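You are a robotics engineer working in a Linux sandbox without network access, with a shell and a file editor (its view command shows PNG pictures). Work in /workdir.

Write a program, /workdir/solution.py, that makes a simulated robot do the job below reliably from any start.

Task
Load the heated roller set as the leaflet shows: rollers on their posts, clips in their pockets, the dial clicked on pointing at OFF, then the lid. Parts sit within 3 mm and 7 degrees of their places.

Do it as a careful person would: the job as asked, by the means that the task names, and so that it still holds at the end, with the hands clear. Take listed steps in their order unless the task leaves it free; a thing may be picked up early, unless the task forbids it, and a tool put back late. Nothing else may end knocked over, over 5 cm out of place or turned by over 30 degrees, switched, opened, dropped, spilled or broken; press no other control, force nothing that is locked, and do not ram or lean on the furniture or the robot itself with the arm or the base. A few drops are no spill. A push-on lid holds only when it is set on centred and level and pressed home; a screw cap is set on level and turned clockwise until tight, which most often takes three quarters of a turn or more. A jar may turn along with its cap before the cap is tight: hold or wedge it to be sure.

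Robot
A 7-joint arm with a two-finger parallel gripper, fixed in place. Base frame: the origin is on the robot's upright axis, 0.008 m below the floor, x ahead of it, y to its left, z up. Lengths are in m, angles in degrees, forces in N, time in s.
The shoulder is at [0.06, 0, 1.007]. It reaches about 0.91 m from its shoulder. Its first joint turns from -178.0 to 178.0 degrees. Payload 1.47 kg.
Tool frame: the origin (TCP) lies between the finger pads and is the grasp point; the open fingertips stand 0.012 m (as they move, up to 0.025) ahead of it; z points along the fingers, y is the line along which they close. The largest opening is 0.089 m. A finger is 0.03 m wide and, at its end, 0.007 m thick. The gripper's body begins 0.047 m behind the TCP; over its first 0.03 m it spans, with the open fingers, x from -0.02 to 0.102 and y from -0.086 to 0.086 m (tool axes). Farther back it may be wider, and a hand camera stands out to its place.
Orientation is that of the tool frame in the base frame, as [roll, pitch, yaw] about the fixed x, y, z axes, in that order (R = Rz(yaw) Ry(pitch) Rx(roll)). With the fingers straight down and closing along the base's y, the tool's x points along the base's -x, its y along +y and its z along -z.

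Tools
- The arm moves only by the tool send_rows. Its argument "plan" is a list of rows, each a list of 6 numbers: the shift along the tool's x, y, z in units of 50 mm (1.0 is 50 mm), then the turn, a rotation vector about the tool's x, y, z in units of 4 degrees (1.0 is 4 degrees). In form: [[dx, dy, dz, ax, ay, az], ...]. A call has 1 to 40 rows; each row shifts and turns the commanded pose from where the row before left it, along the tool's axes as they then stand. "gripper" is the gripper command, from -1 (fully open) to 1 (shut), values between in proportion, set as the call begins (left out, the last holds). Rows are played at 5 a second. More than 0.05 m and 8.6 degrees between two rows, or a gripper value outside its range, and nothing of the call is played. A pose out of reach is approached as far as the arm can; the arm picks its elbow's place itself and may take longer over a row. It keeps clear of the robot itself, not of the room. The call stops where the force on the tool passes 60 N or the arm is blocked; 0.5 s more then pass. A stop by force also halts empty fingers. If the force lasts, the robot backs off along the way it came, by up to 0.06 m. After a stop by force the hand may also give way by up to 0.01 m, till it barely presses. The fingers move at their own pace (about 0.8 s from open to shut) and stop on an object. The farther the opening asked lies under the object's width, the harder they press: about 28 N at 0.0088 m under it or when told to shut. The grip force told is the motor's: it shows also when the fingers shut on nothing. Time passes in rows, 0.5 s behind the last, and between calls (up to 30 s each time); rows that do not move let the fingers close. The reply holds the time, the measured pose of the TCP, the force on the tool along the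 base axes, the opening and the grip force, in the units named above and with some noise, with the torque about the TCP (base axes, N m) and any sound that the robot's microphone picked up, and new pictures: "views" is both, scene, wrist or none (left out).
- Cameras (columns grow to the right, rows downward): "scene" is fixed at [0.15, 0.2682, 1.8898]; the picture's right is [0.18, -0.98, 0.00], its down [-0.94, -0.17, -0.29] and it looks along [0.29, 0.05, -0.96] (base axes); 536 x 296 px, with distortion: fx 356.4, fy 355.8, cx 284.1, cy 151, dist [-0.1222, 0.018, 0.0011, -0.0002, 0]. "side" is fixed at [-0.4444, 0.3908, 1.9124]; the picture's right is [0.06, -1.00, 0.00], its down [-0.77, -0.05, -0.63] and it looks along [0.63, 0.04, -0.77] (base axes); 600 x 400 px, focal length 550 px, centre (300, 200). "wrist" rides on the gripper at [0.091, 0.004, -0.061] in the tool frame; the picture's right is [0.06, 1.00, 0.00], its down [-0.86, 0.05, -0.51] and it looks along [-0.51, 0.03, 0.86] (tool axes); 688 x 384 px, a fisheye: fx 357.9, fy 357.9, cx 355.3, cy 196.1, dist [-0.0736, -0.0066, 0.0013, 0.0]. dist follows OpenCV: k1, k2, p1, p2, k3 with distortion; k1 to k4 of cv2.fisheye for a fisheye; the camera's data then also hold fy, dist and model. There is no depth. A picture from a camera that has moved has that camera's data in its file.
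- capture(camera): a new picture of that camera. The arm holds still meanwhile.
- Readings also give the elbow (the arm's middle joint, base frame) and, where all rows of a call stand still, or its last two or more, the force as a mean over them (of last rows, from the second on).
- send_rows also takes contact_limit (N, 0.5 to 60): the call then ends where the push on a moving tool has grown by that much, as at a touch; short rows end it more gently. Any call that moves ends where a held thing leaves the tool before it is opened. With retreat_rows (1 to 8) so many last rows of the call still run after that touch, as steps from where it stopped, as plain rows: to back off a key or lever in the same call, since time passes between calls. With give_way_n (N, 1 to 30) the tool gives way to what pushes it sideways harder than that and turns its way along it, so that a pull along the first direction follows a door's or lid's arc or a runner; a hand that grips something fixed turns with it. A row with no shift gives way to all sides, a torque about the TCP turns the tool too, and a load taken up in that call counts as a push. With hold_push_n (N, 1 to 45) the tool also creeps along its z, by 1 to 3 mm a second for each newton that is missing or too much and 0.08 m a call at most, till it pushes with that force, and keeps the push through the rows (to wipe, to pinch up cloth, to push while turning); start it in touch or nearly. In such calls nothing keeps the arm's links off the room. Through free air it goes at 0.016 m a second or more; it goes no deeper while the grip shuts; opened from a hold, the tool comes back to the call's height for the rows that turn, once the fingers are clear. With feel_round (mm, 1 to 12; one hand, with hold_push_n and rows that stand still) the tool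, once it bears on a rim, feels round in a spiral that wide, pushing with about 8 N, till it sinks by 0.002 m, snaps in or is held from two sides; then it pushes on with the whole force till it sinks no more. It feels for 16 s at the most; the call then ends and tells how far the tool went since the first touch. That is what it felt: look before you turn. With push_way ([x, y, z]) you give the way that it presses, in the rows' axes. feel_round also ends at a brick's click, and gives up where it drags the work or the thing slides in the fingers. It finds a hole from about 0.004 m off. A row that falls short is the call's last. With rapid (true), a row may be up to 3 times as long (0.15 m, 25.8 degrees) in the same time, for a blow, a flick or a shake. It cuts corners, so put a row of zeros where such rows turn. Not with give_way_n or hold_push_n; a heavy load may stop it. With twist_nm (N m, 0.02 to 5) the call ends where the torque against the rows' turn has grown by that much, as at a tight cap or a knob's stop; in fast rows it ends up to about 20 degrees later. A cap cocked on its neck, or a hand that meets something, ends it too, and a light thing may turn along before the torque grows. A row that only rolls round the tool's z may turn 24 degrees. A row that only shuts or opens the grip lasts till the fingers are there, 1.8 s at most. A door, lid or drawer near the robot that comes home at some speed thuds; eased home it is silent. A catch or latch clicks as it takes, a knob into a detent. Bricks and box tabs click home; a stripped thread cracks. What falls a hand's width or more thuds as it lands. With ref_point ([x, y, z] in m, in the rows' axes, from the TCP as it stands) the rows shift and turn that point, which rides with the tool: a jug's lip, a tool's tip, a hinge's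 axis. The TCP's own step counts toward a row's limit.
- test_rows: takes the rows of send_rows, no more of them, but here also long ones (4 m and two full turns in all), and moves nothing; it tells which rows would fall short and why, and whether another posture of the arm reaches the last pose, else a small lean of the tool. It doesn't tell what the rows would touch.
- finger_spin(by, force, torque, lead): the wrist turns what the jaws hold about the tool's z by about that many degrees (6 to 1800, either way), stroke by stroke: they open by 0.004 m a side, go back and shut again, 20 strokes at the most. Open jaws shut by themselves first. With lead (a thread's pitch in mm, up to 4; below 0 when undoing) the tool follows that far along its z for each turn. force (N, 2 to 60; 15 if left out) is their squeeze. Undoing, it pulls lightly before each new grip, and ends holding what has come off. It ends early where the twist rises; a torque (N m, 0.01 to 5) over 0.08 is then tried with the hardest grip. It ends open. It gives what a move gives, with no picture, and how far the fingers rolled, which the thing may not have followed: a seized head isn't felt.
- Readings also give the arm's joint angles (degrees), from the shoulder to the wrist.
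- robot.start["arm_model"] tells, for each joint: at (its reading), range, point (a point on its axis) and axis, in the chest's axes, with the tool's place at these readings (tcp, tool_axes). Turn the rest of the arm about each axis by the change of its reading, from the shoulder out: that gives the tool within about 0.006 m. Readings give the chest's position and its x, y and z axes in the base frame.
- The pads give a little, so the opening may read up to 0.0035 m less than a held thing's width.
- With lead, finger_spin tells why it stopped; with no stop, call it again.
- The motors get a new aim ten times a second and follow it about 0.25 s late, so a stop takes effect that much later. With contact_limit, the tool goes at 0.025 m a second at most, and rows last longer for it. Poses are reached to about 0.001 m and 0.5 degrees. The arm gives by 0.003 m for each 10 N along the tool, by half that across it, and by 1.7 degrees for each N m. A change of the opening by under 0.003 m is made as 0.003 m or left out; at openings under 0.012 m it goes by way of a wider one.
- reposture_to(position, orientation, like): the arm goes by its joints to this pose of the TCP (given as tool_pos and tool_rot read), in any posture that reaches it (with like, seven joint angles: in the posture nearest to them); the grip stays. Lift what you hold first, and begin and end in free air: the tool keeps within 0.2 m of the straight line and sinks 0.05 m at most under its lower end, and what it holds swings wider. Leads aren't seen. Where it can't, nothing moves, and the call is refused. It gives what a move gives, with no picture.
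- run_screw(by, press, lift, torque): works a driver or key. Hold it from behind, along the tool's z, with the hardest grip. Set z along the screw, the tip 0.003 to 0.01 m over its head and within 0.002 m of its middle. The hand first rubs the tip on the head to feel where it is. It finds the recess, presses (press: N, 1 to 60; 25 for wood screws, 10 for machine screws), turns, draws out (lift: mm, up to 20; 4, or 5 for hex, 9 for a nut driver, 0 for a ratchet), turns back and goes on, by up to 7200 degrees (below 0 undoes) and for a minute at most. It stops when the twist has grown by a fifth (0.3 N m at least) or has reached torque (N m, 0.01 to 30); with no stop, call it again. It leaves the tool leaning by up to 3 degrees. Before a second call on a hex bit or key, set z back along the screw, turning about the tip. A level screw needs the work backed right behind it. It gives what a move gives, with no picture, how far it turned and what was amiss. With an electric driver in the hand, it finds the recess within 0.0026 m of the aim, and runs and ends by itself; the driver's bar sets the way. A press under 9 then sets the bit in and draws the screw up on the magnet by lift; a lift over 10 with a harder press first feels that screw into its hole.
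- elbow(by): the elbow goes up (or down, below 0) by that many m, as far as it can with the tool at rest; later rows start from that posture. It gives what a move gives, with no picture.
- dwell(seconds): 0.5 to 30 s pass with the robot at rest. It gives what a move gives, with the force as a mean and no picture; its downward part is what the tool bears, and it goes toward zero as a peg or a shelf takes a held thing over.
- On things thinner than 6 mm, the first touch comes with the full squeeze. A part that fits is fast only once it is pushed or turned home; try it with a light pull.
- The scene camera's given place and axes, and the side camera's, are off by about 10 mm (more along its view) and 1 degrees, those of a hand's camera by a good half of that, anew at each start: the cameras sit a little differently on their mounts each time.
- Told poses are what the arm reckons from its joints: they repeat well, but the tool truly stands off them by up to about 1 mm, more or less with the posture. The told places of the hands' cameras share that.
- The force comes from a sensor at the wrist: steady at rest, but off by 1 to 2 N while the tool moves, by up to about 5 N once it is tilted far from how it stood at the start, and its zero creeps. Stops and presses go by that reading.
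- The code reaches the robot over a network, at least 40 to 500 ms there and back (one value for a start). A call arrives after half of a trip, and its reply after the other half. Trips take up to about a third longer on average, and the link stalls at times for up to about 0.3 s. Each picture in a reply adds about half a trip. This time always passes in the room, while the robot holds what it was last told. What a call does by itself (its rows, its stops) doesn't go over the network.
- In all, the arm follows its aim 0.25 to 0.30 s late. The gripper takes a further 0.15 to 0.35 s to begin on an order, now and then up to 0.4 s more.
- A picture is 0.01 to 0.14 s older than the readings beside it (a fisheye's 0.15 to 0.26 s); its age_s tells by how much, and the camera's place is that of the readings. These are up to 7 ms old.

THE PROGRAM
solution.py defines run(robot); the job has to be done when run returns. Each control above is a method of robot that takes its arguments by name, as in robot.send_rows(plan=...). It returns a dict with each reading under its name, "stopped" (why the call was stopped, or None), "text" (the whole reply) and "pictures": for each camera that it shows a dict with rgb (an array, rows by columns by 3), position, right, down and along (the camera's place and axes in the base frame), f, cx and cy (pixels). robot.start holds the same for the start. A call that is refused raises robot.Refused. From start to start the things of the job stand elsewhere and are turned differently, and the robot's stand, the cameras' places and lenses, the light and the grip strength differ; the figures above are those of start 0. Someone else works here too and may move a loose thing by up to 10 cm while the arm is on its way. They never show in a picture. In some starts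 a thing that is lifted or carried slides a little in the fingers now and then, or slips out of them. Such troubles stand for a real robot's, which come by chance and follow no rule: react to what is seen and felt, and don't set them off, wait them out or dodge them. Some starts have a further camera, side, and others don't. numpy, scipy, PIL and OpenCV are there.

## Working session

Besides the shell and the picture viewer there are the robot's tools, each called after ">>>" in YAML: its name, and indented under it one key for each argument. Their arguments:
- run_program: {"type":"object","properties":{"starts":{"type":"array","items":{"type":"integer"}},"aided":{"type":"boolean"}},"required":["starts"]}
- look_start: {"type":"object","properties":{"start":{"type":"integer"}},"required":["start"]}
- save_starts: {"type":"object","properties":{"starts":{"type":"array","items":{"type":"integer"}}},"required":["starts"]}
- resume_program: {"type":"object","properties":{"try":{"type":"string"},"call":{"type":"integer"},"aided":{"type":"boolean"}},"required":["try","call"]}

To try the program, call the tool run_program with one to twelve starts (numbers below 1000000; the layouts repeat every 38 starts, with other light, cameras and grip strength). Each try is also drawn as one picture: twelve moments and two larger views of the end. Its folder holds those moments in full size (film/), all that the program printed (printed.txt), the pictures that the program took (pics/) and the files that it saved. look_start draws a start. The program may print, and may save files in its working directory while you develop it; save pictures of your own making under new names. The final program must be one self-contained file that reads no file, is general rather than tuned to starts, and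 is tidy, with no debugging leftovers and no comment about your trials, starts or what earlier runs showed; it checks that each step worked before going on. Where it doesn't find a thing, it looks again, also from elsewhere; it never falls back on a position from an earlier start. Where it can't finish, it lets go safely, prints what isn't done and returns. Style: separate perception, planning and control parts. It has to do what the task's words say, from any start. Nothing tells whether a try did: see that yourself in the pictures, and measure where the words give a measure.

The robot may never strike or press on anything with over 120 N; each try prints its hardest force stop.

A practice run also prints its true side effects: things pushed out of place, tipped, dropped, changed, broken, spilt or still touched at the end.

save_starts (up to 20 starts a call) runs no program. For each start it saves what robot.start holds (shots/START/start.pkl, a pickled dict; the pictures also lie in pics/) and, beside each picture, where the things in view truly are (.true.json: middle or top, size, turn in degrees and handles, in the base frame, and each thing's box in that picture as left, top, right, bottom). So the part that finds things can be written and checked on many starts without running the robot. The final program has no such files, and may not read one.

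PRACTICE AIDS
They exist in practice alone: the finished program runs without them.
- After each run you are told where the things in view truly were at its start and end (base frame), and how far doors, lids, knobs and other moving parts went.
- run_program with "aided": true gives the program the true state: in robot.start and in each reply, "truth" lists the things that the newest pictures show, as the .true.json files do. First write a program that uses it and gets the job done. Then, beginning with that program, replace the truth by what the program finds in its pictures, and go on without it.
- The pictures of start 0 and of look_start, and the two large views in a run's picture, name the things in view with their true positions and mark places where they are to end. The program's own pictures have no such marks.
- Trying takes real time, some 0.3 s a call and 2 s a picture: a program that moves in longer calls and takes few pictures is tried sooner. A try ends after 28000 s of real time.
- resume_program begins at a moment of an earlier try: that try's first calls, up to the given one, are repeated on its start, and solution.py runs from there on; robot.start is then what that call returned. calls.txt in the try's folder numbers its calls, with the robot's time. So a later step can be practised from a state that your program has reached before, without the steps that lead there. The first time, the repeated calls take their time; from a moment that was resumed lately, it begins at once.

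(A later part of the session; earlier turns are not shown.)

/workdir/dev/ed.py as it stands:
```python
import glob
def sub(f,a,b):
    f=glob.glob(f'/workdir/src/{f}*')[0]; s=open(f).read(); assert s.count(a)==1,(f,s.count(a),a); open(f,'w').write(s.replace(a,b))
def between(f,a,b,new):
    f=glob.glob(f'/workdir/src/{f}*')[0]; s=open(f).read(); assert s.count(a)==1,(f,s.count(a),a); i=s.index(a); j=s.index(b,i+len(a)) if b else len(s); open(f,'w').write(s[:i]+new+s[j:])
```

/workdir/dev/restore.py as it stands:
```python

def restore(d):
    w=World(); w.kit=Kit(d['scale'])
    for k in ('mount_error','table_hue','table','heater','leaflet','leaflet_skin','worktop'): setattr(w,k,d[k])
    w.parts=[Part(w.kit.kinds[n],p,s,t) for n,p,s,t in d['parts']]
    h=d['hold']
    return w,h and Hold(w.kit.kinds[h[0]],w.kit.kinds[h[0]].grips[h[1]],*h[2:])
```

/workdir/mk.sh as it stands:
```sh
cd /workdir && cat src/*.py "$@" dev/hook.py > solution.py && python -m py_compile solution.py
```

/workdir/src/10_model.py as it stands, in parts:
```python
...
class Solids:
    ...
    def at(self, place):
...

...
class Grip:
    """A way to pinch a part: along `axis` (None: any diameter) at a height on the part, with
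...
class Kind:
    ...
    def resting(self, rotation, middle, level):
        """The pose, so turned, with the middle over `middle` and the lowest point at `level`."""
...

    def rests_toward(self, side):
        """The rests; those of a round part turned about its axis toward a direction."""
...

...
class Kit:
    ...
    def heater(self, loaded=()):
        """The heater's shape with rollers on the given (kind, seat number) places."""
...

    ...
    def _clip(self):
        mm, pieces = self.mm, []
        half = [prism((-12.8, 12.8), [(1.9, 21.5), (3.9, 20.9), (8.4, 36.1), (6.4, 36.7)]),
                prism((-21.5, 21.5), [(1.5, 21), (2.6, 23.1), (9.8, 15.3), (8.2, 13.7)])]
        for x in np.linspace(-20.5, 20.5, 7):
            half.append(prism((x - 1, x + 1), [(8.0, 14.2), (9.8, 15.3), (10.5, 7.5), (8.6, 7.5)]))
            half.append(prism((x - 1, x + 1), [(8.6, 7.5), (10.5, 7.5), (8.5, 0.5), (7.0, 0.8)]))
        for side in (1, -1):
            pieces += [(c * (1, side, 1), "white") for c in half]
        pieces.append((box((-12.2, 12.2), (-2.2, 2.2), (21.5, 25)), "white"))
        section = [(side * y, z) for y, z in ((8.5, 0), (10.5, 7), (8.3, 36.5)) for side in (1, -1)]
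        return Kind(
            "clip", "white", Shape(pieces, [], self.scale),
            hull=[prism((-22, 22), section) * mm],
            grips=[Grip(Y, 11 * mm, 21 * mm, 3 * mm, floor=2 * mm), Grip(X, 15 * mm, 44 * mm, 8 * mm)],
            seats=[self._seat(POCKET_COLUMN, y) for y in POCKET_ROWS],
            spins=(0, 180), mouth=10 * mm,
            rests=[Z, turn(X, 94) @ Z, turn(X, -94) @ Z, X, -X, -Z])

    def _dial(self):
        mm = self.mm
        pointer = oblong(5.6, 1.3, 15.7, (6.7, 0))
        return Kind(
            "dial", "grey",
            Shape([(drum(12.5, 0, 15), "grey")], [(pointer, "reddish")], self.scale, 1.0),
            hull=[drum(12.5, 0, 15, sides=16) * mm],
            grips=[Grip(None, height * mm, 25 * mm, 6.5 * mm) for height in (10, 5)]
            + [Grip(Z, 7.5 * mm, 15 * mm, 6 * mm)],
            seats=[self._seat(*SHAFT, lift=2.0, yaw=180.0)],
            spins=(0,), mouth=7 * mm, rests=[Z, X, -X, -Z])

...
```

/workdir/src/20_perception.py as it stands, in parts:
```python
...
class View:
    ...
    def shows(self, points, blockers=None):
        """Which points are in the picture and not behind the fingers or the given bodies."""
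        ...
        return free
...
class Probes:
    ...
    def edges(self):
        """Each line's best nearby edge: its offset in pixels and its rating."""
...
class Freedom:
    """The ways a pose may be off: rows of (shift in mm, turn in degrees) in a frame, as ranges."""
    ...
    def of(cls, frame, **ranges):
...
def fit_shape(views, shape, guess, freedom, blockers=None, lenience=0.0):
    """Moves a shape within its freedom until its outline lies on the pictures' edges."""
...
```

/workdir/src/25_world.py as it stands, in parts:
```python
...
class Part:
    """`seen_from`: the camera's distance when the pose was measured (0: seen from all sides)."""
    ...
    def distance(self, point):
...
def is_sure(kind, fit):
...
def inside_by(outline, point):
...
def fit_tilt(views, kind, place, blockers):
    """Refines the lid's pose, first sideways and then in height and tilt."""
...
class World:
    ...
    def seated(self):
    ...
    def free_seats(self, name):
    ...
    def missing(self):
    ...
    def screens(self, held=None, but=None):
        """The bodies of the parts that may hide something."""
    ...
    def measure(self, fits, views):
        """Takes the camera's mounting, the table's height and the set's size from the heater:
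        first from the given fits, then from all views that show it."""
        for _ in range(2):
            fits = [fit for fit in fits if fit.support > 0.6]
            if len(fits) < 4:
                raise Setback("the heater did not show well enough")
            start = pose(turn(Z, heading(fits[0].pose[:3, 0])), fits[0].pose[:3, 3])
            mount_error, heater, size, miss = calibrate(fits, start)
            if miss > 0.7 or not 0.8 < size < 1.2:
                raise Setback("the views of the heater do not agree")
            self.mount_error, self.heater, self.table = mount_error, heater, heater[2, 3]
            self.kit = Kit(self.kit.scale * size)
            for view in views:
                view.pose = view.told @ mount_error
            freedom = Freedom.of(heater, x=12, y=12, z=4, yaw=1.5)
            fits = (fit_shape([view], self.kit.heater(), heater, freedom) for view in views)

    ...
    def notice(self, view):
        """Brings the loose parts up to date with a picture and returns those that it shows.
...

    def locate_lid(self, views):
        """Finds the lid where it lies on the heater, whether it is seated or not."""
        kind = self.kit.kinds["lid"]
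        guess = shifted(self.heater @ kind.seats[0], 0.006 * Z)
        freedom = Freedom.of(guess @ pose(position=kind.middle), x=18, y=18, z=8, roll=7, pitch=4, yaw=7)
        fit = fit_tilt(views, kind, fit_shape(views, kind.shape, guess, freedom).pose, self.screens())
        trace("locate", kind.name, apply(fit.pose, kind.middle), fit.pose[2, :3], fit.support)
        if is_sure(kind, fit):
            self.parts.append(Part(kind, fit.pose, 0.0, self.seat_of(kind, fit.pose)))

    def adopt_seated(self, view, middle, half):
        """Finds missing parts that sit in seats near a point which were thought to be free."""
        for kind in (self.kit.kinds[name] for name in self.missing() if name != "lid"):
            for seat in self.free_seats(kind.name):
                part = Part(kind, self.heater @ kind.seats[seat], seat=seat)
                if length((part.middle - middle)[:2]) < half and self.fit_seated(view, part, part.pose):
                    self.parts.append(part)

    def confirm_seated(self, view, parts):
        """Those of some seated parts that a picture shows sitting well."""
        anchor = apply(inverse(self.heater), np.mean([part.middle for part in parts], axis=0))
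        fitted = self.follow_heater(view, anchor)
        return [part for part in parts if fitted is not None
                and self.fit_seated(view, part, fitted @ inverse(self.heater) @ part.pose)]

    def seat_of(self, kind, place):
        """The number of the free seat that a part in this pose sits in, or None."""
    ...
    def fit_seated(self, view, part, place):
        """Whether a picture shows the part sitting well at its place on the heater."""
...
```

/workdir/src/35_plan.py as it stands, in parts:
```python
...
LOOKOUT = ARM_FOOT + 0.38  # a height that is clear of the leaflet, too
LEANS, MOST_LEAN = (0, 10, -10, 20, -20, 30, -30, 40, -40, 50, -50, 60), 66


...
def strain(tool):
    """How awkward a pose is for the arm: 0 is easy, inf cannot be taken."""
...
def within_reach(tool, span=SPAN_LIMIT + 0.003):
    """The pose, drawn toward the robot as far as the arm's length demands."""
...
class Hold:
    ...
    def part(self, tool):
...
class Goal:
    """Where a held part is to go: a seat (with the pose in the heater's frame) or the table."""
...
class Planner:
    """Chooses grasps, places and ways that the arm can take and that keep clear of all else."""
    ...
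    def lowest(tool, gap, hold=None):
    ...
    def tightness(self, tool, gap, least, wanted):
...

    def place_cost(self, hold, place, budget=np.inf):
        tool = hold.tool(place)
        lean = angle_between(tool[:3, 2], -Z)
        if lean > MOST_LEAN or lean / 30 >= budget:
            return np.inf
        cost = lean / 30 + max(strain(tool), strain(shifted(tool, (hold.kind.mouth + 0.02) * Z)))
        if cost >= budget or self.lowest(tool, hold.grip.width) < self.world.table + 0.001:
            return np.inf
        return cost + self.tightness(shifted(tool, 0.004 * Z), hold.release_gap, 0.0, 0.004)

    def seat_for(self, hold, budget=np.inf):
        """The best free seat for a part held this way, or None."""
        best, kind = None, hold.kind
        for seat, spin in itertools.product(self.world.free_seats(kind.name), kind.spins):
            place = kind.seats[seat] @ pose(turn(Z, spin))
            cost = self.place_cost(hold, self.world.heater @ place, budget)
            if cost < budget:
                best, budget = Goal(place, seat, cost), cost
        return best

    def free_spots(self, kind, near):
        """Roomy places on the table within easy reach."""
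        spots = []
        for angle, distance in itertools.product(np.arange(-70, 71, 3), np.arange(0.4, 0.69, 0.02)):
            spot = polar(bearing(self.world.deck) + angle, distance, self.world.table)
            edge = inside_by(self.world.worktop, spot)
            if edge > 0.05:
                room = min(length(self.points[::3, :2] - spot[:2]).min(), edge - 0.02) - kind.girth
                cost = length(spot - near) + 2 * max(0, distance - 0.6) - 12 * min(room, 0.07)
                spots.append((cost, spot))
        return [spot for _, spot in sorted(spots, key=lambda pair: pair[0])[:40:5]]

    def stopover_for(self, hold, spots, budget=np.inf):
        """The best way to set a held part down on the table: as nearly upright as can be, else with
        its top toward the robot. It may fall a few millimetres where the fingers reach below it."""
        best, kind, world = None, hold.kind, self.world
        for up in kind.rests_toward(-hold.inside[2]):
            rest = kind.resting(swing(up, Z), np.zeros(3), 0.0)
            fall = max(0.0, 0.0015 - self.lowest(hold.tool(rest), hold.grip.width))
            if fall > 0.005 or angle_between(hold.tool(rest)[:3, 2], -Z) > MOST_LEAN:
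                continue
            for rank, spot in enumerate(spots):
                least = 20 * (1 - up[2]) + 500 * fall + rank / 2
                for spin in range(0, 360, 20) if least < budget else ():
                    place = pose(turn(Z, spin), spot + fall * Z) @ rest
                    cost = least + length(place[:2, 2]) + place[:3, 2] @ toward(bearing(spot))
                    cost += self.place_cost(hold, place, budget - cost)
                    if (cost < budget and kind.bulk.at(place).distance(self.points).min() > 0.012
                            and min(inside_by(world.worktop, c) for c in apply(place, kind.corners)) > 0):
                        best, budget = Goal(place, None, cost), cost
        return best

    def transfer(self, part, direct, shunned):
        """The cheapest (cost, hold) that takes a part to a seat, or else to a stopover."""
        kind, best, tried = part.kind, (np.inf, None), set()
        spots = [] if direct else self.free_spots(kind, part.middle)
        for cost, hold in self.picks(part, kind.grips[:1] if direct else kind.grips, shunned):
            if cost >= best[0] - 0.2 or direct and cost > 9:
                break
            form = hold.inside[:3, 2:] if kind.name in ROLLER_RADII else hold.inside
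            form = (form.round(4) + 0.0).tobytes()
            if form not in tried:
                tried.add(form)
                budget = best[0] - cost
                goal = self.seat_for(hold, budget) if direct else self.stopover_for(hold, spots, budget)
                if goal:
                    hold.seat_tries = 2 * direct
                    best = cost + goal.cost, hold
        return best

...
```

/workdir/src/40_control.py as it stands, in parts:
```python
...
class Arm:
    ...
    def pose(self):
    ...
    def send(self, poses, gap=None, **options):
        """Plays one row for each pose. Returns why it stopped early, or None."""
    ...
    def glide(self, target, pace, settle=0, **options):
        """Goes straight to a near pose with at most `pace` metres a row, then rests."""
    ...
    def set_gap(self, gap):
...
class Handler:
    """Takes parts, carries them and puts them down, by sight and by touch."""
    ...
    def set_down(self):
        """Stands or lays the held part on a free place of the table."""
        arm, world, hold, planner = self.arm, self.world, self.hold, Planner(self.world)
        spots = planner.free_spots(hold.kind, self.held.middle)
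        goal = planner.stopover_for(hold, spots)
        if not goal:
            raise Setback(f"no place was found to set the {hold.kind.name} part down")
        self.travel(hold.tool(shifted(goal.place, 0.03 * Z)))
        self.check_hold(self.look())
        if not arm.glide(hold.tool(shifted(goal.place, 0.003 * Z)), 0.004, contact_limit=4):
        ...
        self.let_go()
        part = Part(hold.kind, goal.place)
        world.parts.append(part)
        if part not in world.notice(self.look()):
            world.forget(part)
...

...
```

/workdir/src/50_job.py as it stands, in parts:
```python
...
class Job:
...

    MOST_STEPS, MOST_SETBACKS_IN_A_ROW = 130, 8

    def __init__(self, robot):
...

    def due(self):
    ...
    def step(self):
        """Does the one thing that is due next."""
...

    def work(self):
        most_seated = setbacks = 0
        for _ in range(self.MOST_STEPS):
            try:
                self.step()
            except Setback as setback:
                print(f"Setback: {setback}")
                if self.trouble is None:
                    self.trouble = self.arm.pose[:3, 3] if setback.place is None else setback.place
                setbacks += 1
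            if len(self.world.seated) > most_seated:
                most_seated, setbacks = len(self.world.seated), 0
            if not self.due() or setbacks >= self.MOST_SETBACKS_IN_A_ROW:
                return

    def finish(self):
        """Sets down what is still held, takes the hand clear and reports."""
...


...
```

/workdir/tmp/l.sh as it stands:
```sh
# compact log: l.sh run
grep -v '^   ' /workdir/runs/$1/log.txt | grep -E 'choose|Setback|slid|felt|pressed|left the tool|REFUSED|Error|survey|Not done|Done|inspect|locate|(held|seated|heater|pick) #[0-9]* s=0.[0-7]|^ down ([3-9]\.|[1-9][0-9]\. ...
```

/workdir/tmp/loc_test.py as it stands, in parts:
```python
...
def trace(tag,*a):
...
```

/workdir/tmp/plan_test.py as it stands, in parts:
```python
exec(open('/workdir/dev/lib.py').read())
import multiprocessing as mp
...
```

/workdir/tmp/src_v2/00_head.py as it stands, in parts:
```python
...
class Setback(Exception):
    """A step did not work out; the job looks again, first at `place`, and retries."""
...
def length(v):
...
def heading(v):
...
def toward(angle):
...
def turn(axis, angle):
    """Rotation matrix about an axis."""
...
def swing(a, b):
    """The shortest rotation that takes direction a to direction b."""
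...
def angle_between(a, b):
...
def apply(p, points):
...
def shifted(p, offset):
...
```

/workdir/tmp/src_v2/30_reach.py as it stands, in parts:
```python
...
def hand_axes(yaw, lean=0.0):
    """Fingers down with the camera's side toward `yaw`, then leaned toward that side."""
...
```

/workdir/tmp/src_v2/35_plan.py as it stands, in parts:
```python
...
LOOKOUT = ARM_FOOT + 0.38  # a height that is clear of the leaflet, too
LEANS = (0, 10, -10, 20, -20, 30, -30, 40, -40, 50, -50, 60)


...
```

```bash
cd /workdir && python - <<'E'
exec(open('dev/ed.py').read())
between('35','    def place_cost(','    def free_spots(','''    def place_cost(self, hold, place, budget=np.inf):
        tool = hold.tool(place)
        cost = angle_between(tool[:3, 2], -Z) / 30
        if cost < budget:
            cost += max(strain(tool), strain(shifted(tool, (hold.kind.mouth + 0.02) * Z)))
        if cost >= budget:
            return np.inf
        return cost + self.tightness(shifted(tool, 0.004 * Z), hold.release_gap, 0.0, 0.004)

    def seat_for(self, hold, budget=np.inf):
        """The best free seat for a part held this way, or None. The camera must look down on it."""
        best, kind, up = None, hold.kind, hold.inside[:3, 2]
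        if angle_between(up, turn(Y, -10) @ -Z) > 43:
            return None
        for seat, spin in itertools.product(self.world.free_seats(kind.name), kind.spins):
            place = kind.seats[seat] @ pose(turn(Z, spin))
            cost = self.place_cost(hold, self.world.heater @ place, budget)
            if cost < budget:
                best, budget = Goal(place, seat, cost), cost
        return best

''')
between('35','    def stopover_for(','    def transfer(','''    def righting_cost(self, part):
        """How hard it is to reach a lying part from its top, as is needed to stand it up."""
        if abs(part.pose[2, 2]) > 0.9:
            return 0.0
        tools = [pose(hand_axes(heading(-lean * part.pose[:3, 2]), lean), part.middle + 0.02 * Z)
                 for lean in (-30, 60)]
        return min(8.0, *(max(strain(tool), strain(shifted(tool, 0.06 * Z)))
                          + self.tightness(tool, 0.06, 0.005, 0.02) for tool in tools))

    def stopover_for(self, hold, spots, budget=np.inf):
        """The best way to set a held part down on the table, as nearly upright as can be.
        It may fall a few millimetres where the fingers reach below it."""
        best, kind, world = None, hold.kind, self.world
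        for up in kind.rests_toward(-hold.inside[2]):
            rest = kind.resting(swing(up, Z), np.zeros(3), 0.0)
            fall = max(0.0, 0.0015 - self.lowest(hold.tool(rest), hold.grip.width))
            if fall > 0.005 or angle_between(hold.tool(rest)[:3, 2], -Z) > max(LEANS) + 6:
                continue
            for rank, spot in enumerate(spots):
                least = 20 * (1 - up[2]) + 500 * fall + rank / 2
                for spin in range(0, 360, 20) if least < budget else ():
                    place = pose(turn(Z, spin), spot + fall * Z) @ rest
                    cost = least + self.place_cost(hold, place, budget - least)
                    cost += self.righting_cost(Part(kind, place)) if cost < budget else 0
                    if (cost < budget and kind.bulk.at(place).distance(self.points).min() > 0.012
                            and min(inside_by(world.worktop, c) for c in apply(place, kind.corners)) > 0):
                        best, budget = Goal(place, None, cost), cost
        return best

''')
sub('35','''LEANS, MOST_LEAN = (0, 10, -10, 20, -20, 30, -30, 40, -40, 50, -50, 60), 66
''','''LEANS = (0, 10, -10, 20, -20, 30, -30, 40, -40, 50, -50, 60)
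''')
sub('10','''            grips=[Grip(Y, 11 * mm, 21 * mm, 3 * mm, floor=2 * mm), Grip(X, 15 * mm, 44 * mm, 8 * mm)],''',
'''            grips=[Grip(Y, 11 * mm, 21 * mm, 3 * mm, floor=2 * mm)]
            + [Grip(X, height * mm, 44 * mm, 8 * mm) for height in (15, 20)],''')
sub('10','''for height in (10, 5)]''','''for height in (10, 12, 3)]''')
E
(python tmp/turn_test.py 0 large,small 5 > tmp/o1.txt &  python tmp/turn_test.py 0 clip,dial 5 > tmp/o2.txt; wait); cat tmp/o1.txt tmp/o2.txt | cut -c10-
```

```text
117 large up=[1. 0. 0.] r=0.35 room=21: [ g0 0>0 z0 f0] [ g0 40>-50 z1 f0] [ g0 0>0 SEAT] 2s
117 large up=[-0. -0. -1.] r=0.35 room=35: [ g3 -50>40 z0 f1] [ g0 -30>60 z1 f0] [ g0 0>0 SEAT] 7s
0 large up=[1. 0. 0.] r=0.55 room=6: [ g0 -30>60 z1 f0] [ g0 0>0 SEAT] 1s
0 large up=[-0. -0. -1.] r=0.54 room=5: [ g3 -50>40 z0 f0] [ g2 -30>60 z1 f0] [ g0 0>0 SEAT] 8s
89 large up=[1. 0. 0.] r=0.50 room=11: [ g1 0>0 z0 f0] [ g1 -30>60 z1 f0] [ g0 0>0 SEAT] 5s
89 large up=[-0. -0. -1.] r=0.49 room=9: [ g3 -30>60 z0 f3] [ g1 -30>60 z1 f0] [ g0 0>0 SEAT] 9s
78 large up=[1. 0. 0.] r=0.56 room=52: [ g2 -30>60 z1 f1] [ g0 0>0 SEAT] 1s
78 large up=[-0. -0. -1.] r=0.52 room=45: [ g3 -50>40 z0 f2] [ g0 40>-50 z1 f0] [ g0 0>0 SEAT] 10s
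117 large up=[1. 0. 0.] r=0.37 room=15: [ g2 0>0 z0 f0] [ g0 40>-50 z1 f0] [ g0 0>0 SEAT] 2s
117 large up=[-0. -0. -1.] r=0.40 room=21: [ g3 -30>60 z0 f0] [ g2 -30>60 z1 f0] [ g0 0>0 SEAT] 7s
122 small up=[1. 0. 0.] r=0.56 room=9: [ g4 0>0 z0 f0] [ g0 60>-30 SEAT] 1s
122 small up=[-0. -0. -1.] r=0.57 room=76: [ g1 60>-30 z0 f0] [ g0 -30>60 z1 f0] [ g0 0>0 SEAT] 6s
13 small up=[1. 0. 0.] r=0.41 room=89: [ g0 -30>60 z1 f0] [ g0 0>0 SEAT] 1s
13 small up=[-0. -0. -1.] r=0.48 room=6: [ g2 -30>60 z0 f0] [ g2 -30>60 z1 f0] [ g0 0>0 SEAT] 11s
111 small up=[1. 0. 0.] r=0.51 room=50: [ g0 40>-50 z1 f0] [ g0 0>0 SEAT] 1s
111 small up=[-0. -0. -1.] r=0.50 room=8: [ g3 -50>40 z0 f0] [ g0 -30>60 z1 f0] [ g0 0>0 SEAT] 10s
0 small up=[1. 0. 0.] r=0.44 room=37: [ g0 40>-50 z1 f0] [ g0 0>0 SEAT] 2s
0 small up=[-0. -0. -1.] r=0.48 room=14: [ g3 -50>40 z0 f1] [ g2 -30>60 z1 f0] [ g0 0>0 SEAT] 10s
117 small up=[1. 0. 0.] r=0.50 room=5: [ g4 -10>0 z0 f0] [ g0 60>-30 SEAT] 1s
117 small up=[-0. -0. -1.] r=0.63 room=94: [ g1 -30>60 z0 f0] [ g0 -30>60 z1 f0] [ g0 0>0 SEAT] 6s
117 clip up=[ 0. -1. -0.] r=0.47 room=72: [ g2 -30>64 z1 f3] [ g0 0>0 SEAT] 0s
117 clip up=[1. 0. 0.] r=0.39 room=86: [ g0 -30>60 z1 f0] [ g0 0>0 SEAT] 0s
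117 clip up=[-0. -0. -1.] r=0.46 room=68: [ g0 -30>60 z0 f0] [ g0 -30>60 z1 f0] [ g0 0>0 SEAT] 2s
0 clip up=[ 0. -1. -0.] r=0.46 room=102: [ g1 0>0 z-0 f0] [ g2 -30>64 z1 f2] [ g0 0>0 SEAT] 1s
0 clip up=[1. 0. 0.] r=0.47 room=65: [ g0 0>0 z0 f0] [ g0 -30>60 z1 f0] [ g0 0>0 SEAT] 1s
0 clip up=[-0. -0. -1.] r=0.49 room=53: [ g0 -40>50 z0 f0] [ g0 -30>60 z1 f0] [ g0 0>0 SEAT] 2s
78 clip up=[ 0. -1. -0.] r=0.49 room=46: [ g2 -30>64 z1 f2] [ g0 0>0 SEAT] 0s
78 clip up=[1. 0. 0.] r=0.39 room=80: [ g0 -30>60 z1 f0] [ g0 0>0 SEAT] 1s
78 clip up=[-0. -0. -1.] r=0.40 room=32: [ g0 -40>50 z0 f0] [ g0 -30>60 z1 f0] [ g0 0>0 SEAT] 2s
117 clip up=[ 0. -1. -0.] r=0.50 room=98: [ g2 -30>64 z1 f3] [ g0 0>0 SEAT] 0s
117 clip up=[1. 0. 0.] r=0.48 room=93: [ g0 -30>60 z1 f0] [ g0 0>0 SEAT] 1s
117 clip up=[-0. -0. -1.] r=0.52 room=81: [ g0 -30>60 z0 f0] [ g0 -30>60 z1 f0] [ g0 0>0 SEAT] 1s
0 clip up=[ 0. -1. -0.] r=0.42 room=95: [ g2 -30>64 z1 f2] [ g0 0>0 SEAT] 0s
0 clip up=[1. 0. 0.] r=0.44 room=194: [ g0 -30>60 z1 f0] [ g0 0>0 SEAT] 0s
0 clip up=[-0. -0. -1.] r=0.40 room=20: [ g0 -40>50 z0 f0] [ g0 -30>60 z1 f0] [ g0 0>0 SEAT] 2s
13 dial up=[1. 0. 0.] r=0.64 room=130: [ g1 -30>60 z1 f5] [ g0 0>0 SEAT] 1s
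13 dial up=[-0. -0. -1.] r=0.61 room=75: [ g2 60>-30 z0 f3] [ g1 -30>60 z1 f5] [ g0 0>0 SEAT] 3s
117 dial up=[1. 0. 0.] r=0.43 room=75: [ g1 -30>60 z1 f5] [ g0 0>0 SEAT] 1s
117 dial up=[-0. -0. -1.] r=0.51 room=180: [ g2 -30>60 z0 f4] [ g0 60>-30 SEAT] 3s
0 dial up=[1. 0. 0.] r=0.57 room=6: [ g2 -10>-10 z0 f0] [ g1 -30>60 z1 f4] [ g0 0>0 SEAT] 2s
0 dial up=[-0. -0. -1.] r=0.65 room=184: [ g2 -30>60 z0 f4] [ g1 -30>60 z1 f4] [ g0 0>0 SEAT] 3s
100 dial up=[1. 0. 0.] r=0.41 room=151: [ g0 0>0 z0 f0] [ g1 -30>60 z1 f5] [ g0 0>0 SEAT] 1s
100 dial up=[-0. -0. -1.] r=0.59 room=320: [ g2 60>-30 z0 f3] [ g1 -30>60 z1 f4] [ g0 0>0 SEAT] 2s
117 dial up=[1. 0. 0.] r=0.56 room=125: [ g1 -30>60 z1 f5] [ g0 0>0 SEAT] 1s
117 dial up=[-0. -0. -1.] r=0.49 room=57: [ g2 -30>60 z0 f4] [ g1 -30>60 z1 f5] [ g0 0>0 SEAT] 4s
```

```bash
cd /workdir && python - <<'E'
exec(open('dev/ed.py').read())
sub('35','angle_between(up, turn(Y, -10) @ -Z) > 43','angle_between(up, turn(Y, -15) @ -Z) > 39')
sub('40','''        part = Part(hold.kind, goal.place)
''','''        part = Part(hold.kind, hold.kind.resting(goal.place[:3, :3], apply(goal.place, hold.kind.middle), world.table))
''')
E
grep -l 'locate lid' runs/*/log.txt; python - <<'E'
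exec(open('/workdir/dev/lib.py').read())
ims=[]
def hs(fit):
    o,r=fit.probes.edges(); m=fit.probes.paints=='black'; h=(r>.2)&(abs(o)<1.3)
    return round(fit.support,2),m.sum(),h[m].mean().round(2),(~m).sum(),h[~m].mean().round(2)
for run,ns in (('020_start124',(334,336,338,340)),('020_start124',(349,351,353,355))):
    w=at(run,ns[-1])[0]; views=[at(run,n)[2] for n in ns]; kind=w.kit.kinds['lid']
    guess = shifted(w.heater @ kind.seats[0], 0.006 * Z)
    freedom = Freedom.of(guess @ pose(position=kind.middle), x=18, y=18, z=8, roll=7, pitch=4, yaw=7)
    fit = fit_tilt(views, kind, fit_shape(views, kind.shape, guess, freedom).pose, w.screens())
    print(hs(fit))
E
```

```text
runs/018_start100/log.txt
runs/018_start111/log.txt
runs/018_start77/log.txt
runs/018_start89/log.txt
runs/020_start124/log.txt
(np.float64(0.73), np.int64(0), np.float64(nan), np.int64(42), np.float64(0.74))
(np.float64(0.28), np.int64(572), np.float64(0.28), np.int64(1323), np.float64(0.21))<stdin>:5: RuntimeWarning: Mean of empty slice.
numpy/_core/_methods.py:144: RuntimeWarning: invalid value encountered in scalar divide
  ret = ret.dtype.type(ret / rcount)
```

```bash
cd /workdir && python - <<'E'
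exec(open('dev/ed.py').read())
sub('25','''        for view in views:
            self.adopt_seated(view, middle, half)
''','''        self.adopt_seated(views, middle, half)
''')
between('25','    def locate_lid(','    def confirm_seated(','''    def locate_lid(self, views):
        """Finds the lid on the table, or where it lies on the heater, seated or not."""
        kind = self.kit.kinds["lid"]
        guess = shifted(self.heater @ kind.seats[0], 0.006 * Z)
        for view in views:
            self.notice(view)
        views = [view for view in views if view.shows(apply(guess, kind.core)).mean() > 0.5]
        if self.missing() and len(views) > 1:
            freedom = Freedom.of(guess @ pose(position=kind.middle), x=18, y=18, z=8, roll=7, pitch=4, yaw=7)
            fit = fit_tilt(views, kind, fit_shape(views, kind.shape, guess, freedom).pose, self.screens())
            trace("locate", kind.name, apply(fit.pose, kind.middle), fit.pose[2, :3], fit.support)
            if is_sure(kind, fit):
                self.parts.append(Part(kind, fit.pose, 0.0, self.seat_of(kind, fit.pose)))

    def adopt_seated(self, views, middle, half):
        """Finds missing parts that sit in seats near a point which were thought to be free."""
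        for kind in (self.kit.kinds[name] for name in self.missing() if name != "lid"):
            for seat in self.free_seats(kind.name):
                part = Part(kind, self.heater @ kind.seats[seat], seat=seat)
                if (length((part.middle - middle)[:2]) < half
                        and sum(self.fit_seated(view, part, part.pose) for view in views) > 1):
                    self.parts.append(part)

''')
E
grep -n "locate lid" runs/018*/log.txt | head; python tmp/loc_test.py '018*' 4; cat dev/restore.py; ls tmp/*.py | head -80
```

```text
runs/018_start100/log.txt:1085: locate lid [0.54 0.11 0.83] [-0.01  0.07  1.  ] 0.42
runs/018_start111/log.txt:909: locate lid [0.49 0.32 0.83] [0.01 0.16 0.99] 0.34
runs/018_start77/log.txt:927: locate lid [0.67 0.22 0.83] [ 0.   -0.03  1.  ] 0.29
runs/018_start89/log.txt:877: locate lid [0.58 0.25 0.83] [0.03 0.04 1.  ] 0.36
018_start100 478    lid [0.538 0.111 0.841] [-0.  0.  1.] 0.37; 1s ['lid']
018_start111 363    lid [0.492 0.325 0.831] [-0.   0.1  1. ] 0.32; 1s ['lid']
018_start77 371    lid [0.671 0.219 0.836] [-0. -0.  1.] 0.31; 1s ['lid']
018_start89 349    lid [0.562 0.245 0.84 ] [-0. -0.  1.] 0.26; 1s ['lid']

def restore(d):
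    w=World(); w.kit=Kit(d['scale'])
    for k in ('mount_error','table_hue','table','heater','leaflet','leaflet_skin','worktop'): setattr(w,k,d[k])
    w.parts=[Part(w.kit.kinds[n],p,s,t) for n,p,s,t in d['parts']]
    h=d['hold']
    return w,h and Hold(w.kit.kinds[h[0]],w.kit.kinds[h[0]].grips[h[1]],*h[2:])
tmp/bias.py
tmp/f.py
tmp/faces.py
tmp/faces2.py
tmp/fuzz.py
tmp/lidcheck.py
tmp/lidtune.py
tmp/lidtune2.py
tmp/loc_test.py
tmp/m.py
tmp/plan_test.py
tmp/resume.py
tmp/sheet.py
tmp/survey_test.py
tmp/t.py
tmp/t2.py
tmp/t3.py
tmp/t4.py
tmp/t5.py
tmp/t6.py
tmp/t7.py
tmp/turn_test.py
tmp/v.py
```

```bash
cd /workdir && cat > dev/drops.py <<'E'

# ---- practice only: lets parts fall on purpose to exercise the recovery ----
_travel=Handler.travel
_DR=dict(rng=None,n=0)
def _travel2(self,target,gap=None):
    if _DR['rng'] is None: _DR['rng']=np.random.default_rng(int(abs(self.world.heater[0,3])*1e6))
    rng,arm,hold=_DR['rng'],self.arm,self.hold
    if hold and not getattr(hold,'diced',0):
        hold.diced=1
        if _DR['n']<6 and rng.random()<dict(clip=.35,dial=.5,lid=.4).get(hold.kind.name,.14)*(1 if hold.seat_tries>0 else .3):
            _DR['n']+=1
            route=Planner(self.world).route(arm.aim,within_reach(target),arm.gap,hold)
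            k=int(rng.uniform(.25,1)*len(route))
            arm.send(route[:k])
            tilt=turn(toward(rng.uniform(0,360)),rng.uniform(0,4 if hold.kind.name=='lid' else 25))
            arm.glide(within_reach(pose(tilt@arm.aim[:3,:3],arm.aim[:3,3])),.03)
            arm.set_gap(arm.gap+.012)
            print('DROP',hold.kind.name,k,len(route),_REC.n)
            raise Setback('the part slipped out of the fingers')
    return _travel(self,target,gap)
Handler.travel=_travel2
E
python - <<'E'
exec(open('dev/ed.py').read())
sub('50','''    MOST_STEPS, MOST_SETBACKS_IN_A_ROW = 130, 8
''','''    # How many steps, and how many setbacks, may pass without one more part being seated.
    MOST_STEPS, MOST_SETBACKS = 45, 10
''')
between('50','    def work(self):','    def finish(','''    def work(self):
        most_seated = steps = setbacks = 0
        while self.due() and steps < self.MOST_STEPS and setbacks < self.MOST_SETBACKS:
            steps += 1
            try:
                self.step()
            except Setback as setback:
                print(f"Setback: {setback}")
                if self.trouble is None:
                    self.trouble = self.arm.pose[:3, 3] if setback.place is None else setback.place
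                setbacks += 1
            if len(self.world.seated) > most_seated:
                most_seated, steps, setbacks = len(self.world.seated), 0, 0

''')
E
sed -i 's/s.n>900/s.n>1300/' dev/hook.py; sed -i 's/\[-12:\]/[-3:]/' dev/hook.py; sed -i 's/choose|Setback/choose|DROP|Setback/' tmp/l.sh; sh mk.sh dev/drops.py; python tmp/fuzz.py runs/012_start38/s0204.pkl 0 4
```

```text
0 0 109 1 ["Not done: the dial's click"] 4 ['Setback: the fingers did not find the top of the dial', 'Setback: the fingers did not find the top of the dial', 'Setback: the fingers did not find the top of the dial']
1 0.03 132 2 ['Done: the set is loaded and closed.'] 5 
2 0.1 215 5 ["Not done: 1 x clip, 1 x dial, 1 x lid, the dial's click"] 16 ['Setback: the part slipped out of the fingers', 'Setback: a move stopped: force', 'Setback: a move stopped: force', 'Setback: the clip part does not show in its seat', 'Setback: the part slipped out of the fingers', 'Setback: the clip part did not stay as it was set down', 'Setback: a move stopped: force', 'Setback: the arm did not get to its lookout']
3 0.25 200 8 ["Not done: 3 x clip, 1 x dial, 1 x lid, the dial's click"] 19 ['Setback: the part slipped out of the fingers', 'Setback: the clip part did not stay as it was set down', 'Setback: the part slipped out of the fingers', 'Setback: the fingers did not close on the clip part', 'Setback: a move stopped: force', 'Setback: the heater is no longer where it was', 'Setback: the part slipped out of the fingers', 'Setback: the clip part does not lie as it seemed to']
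```

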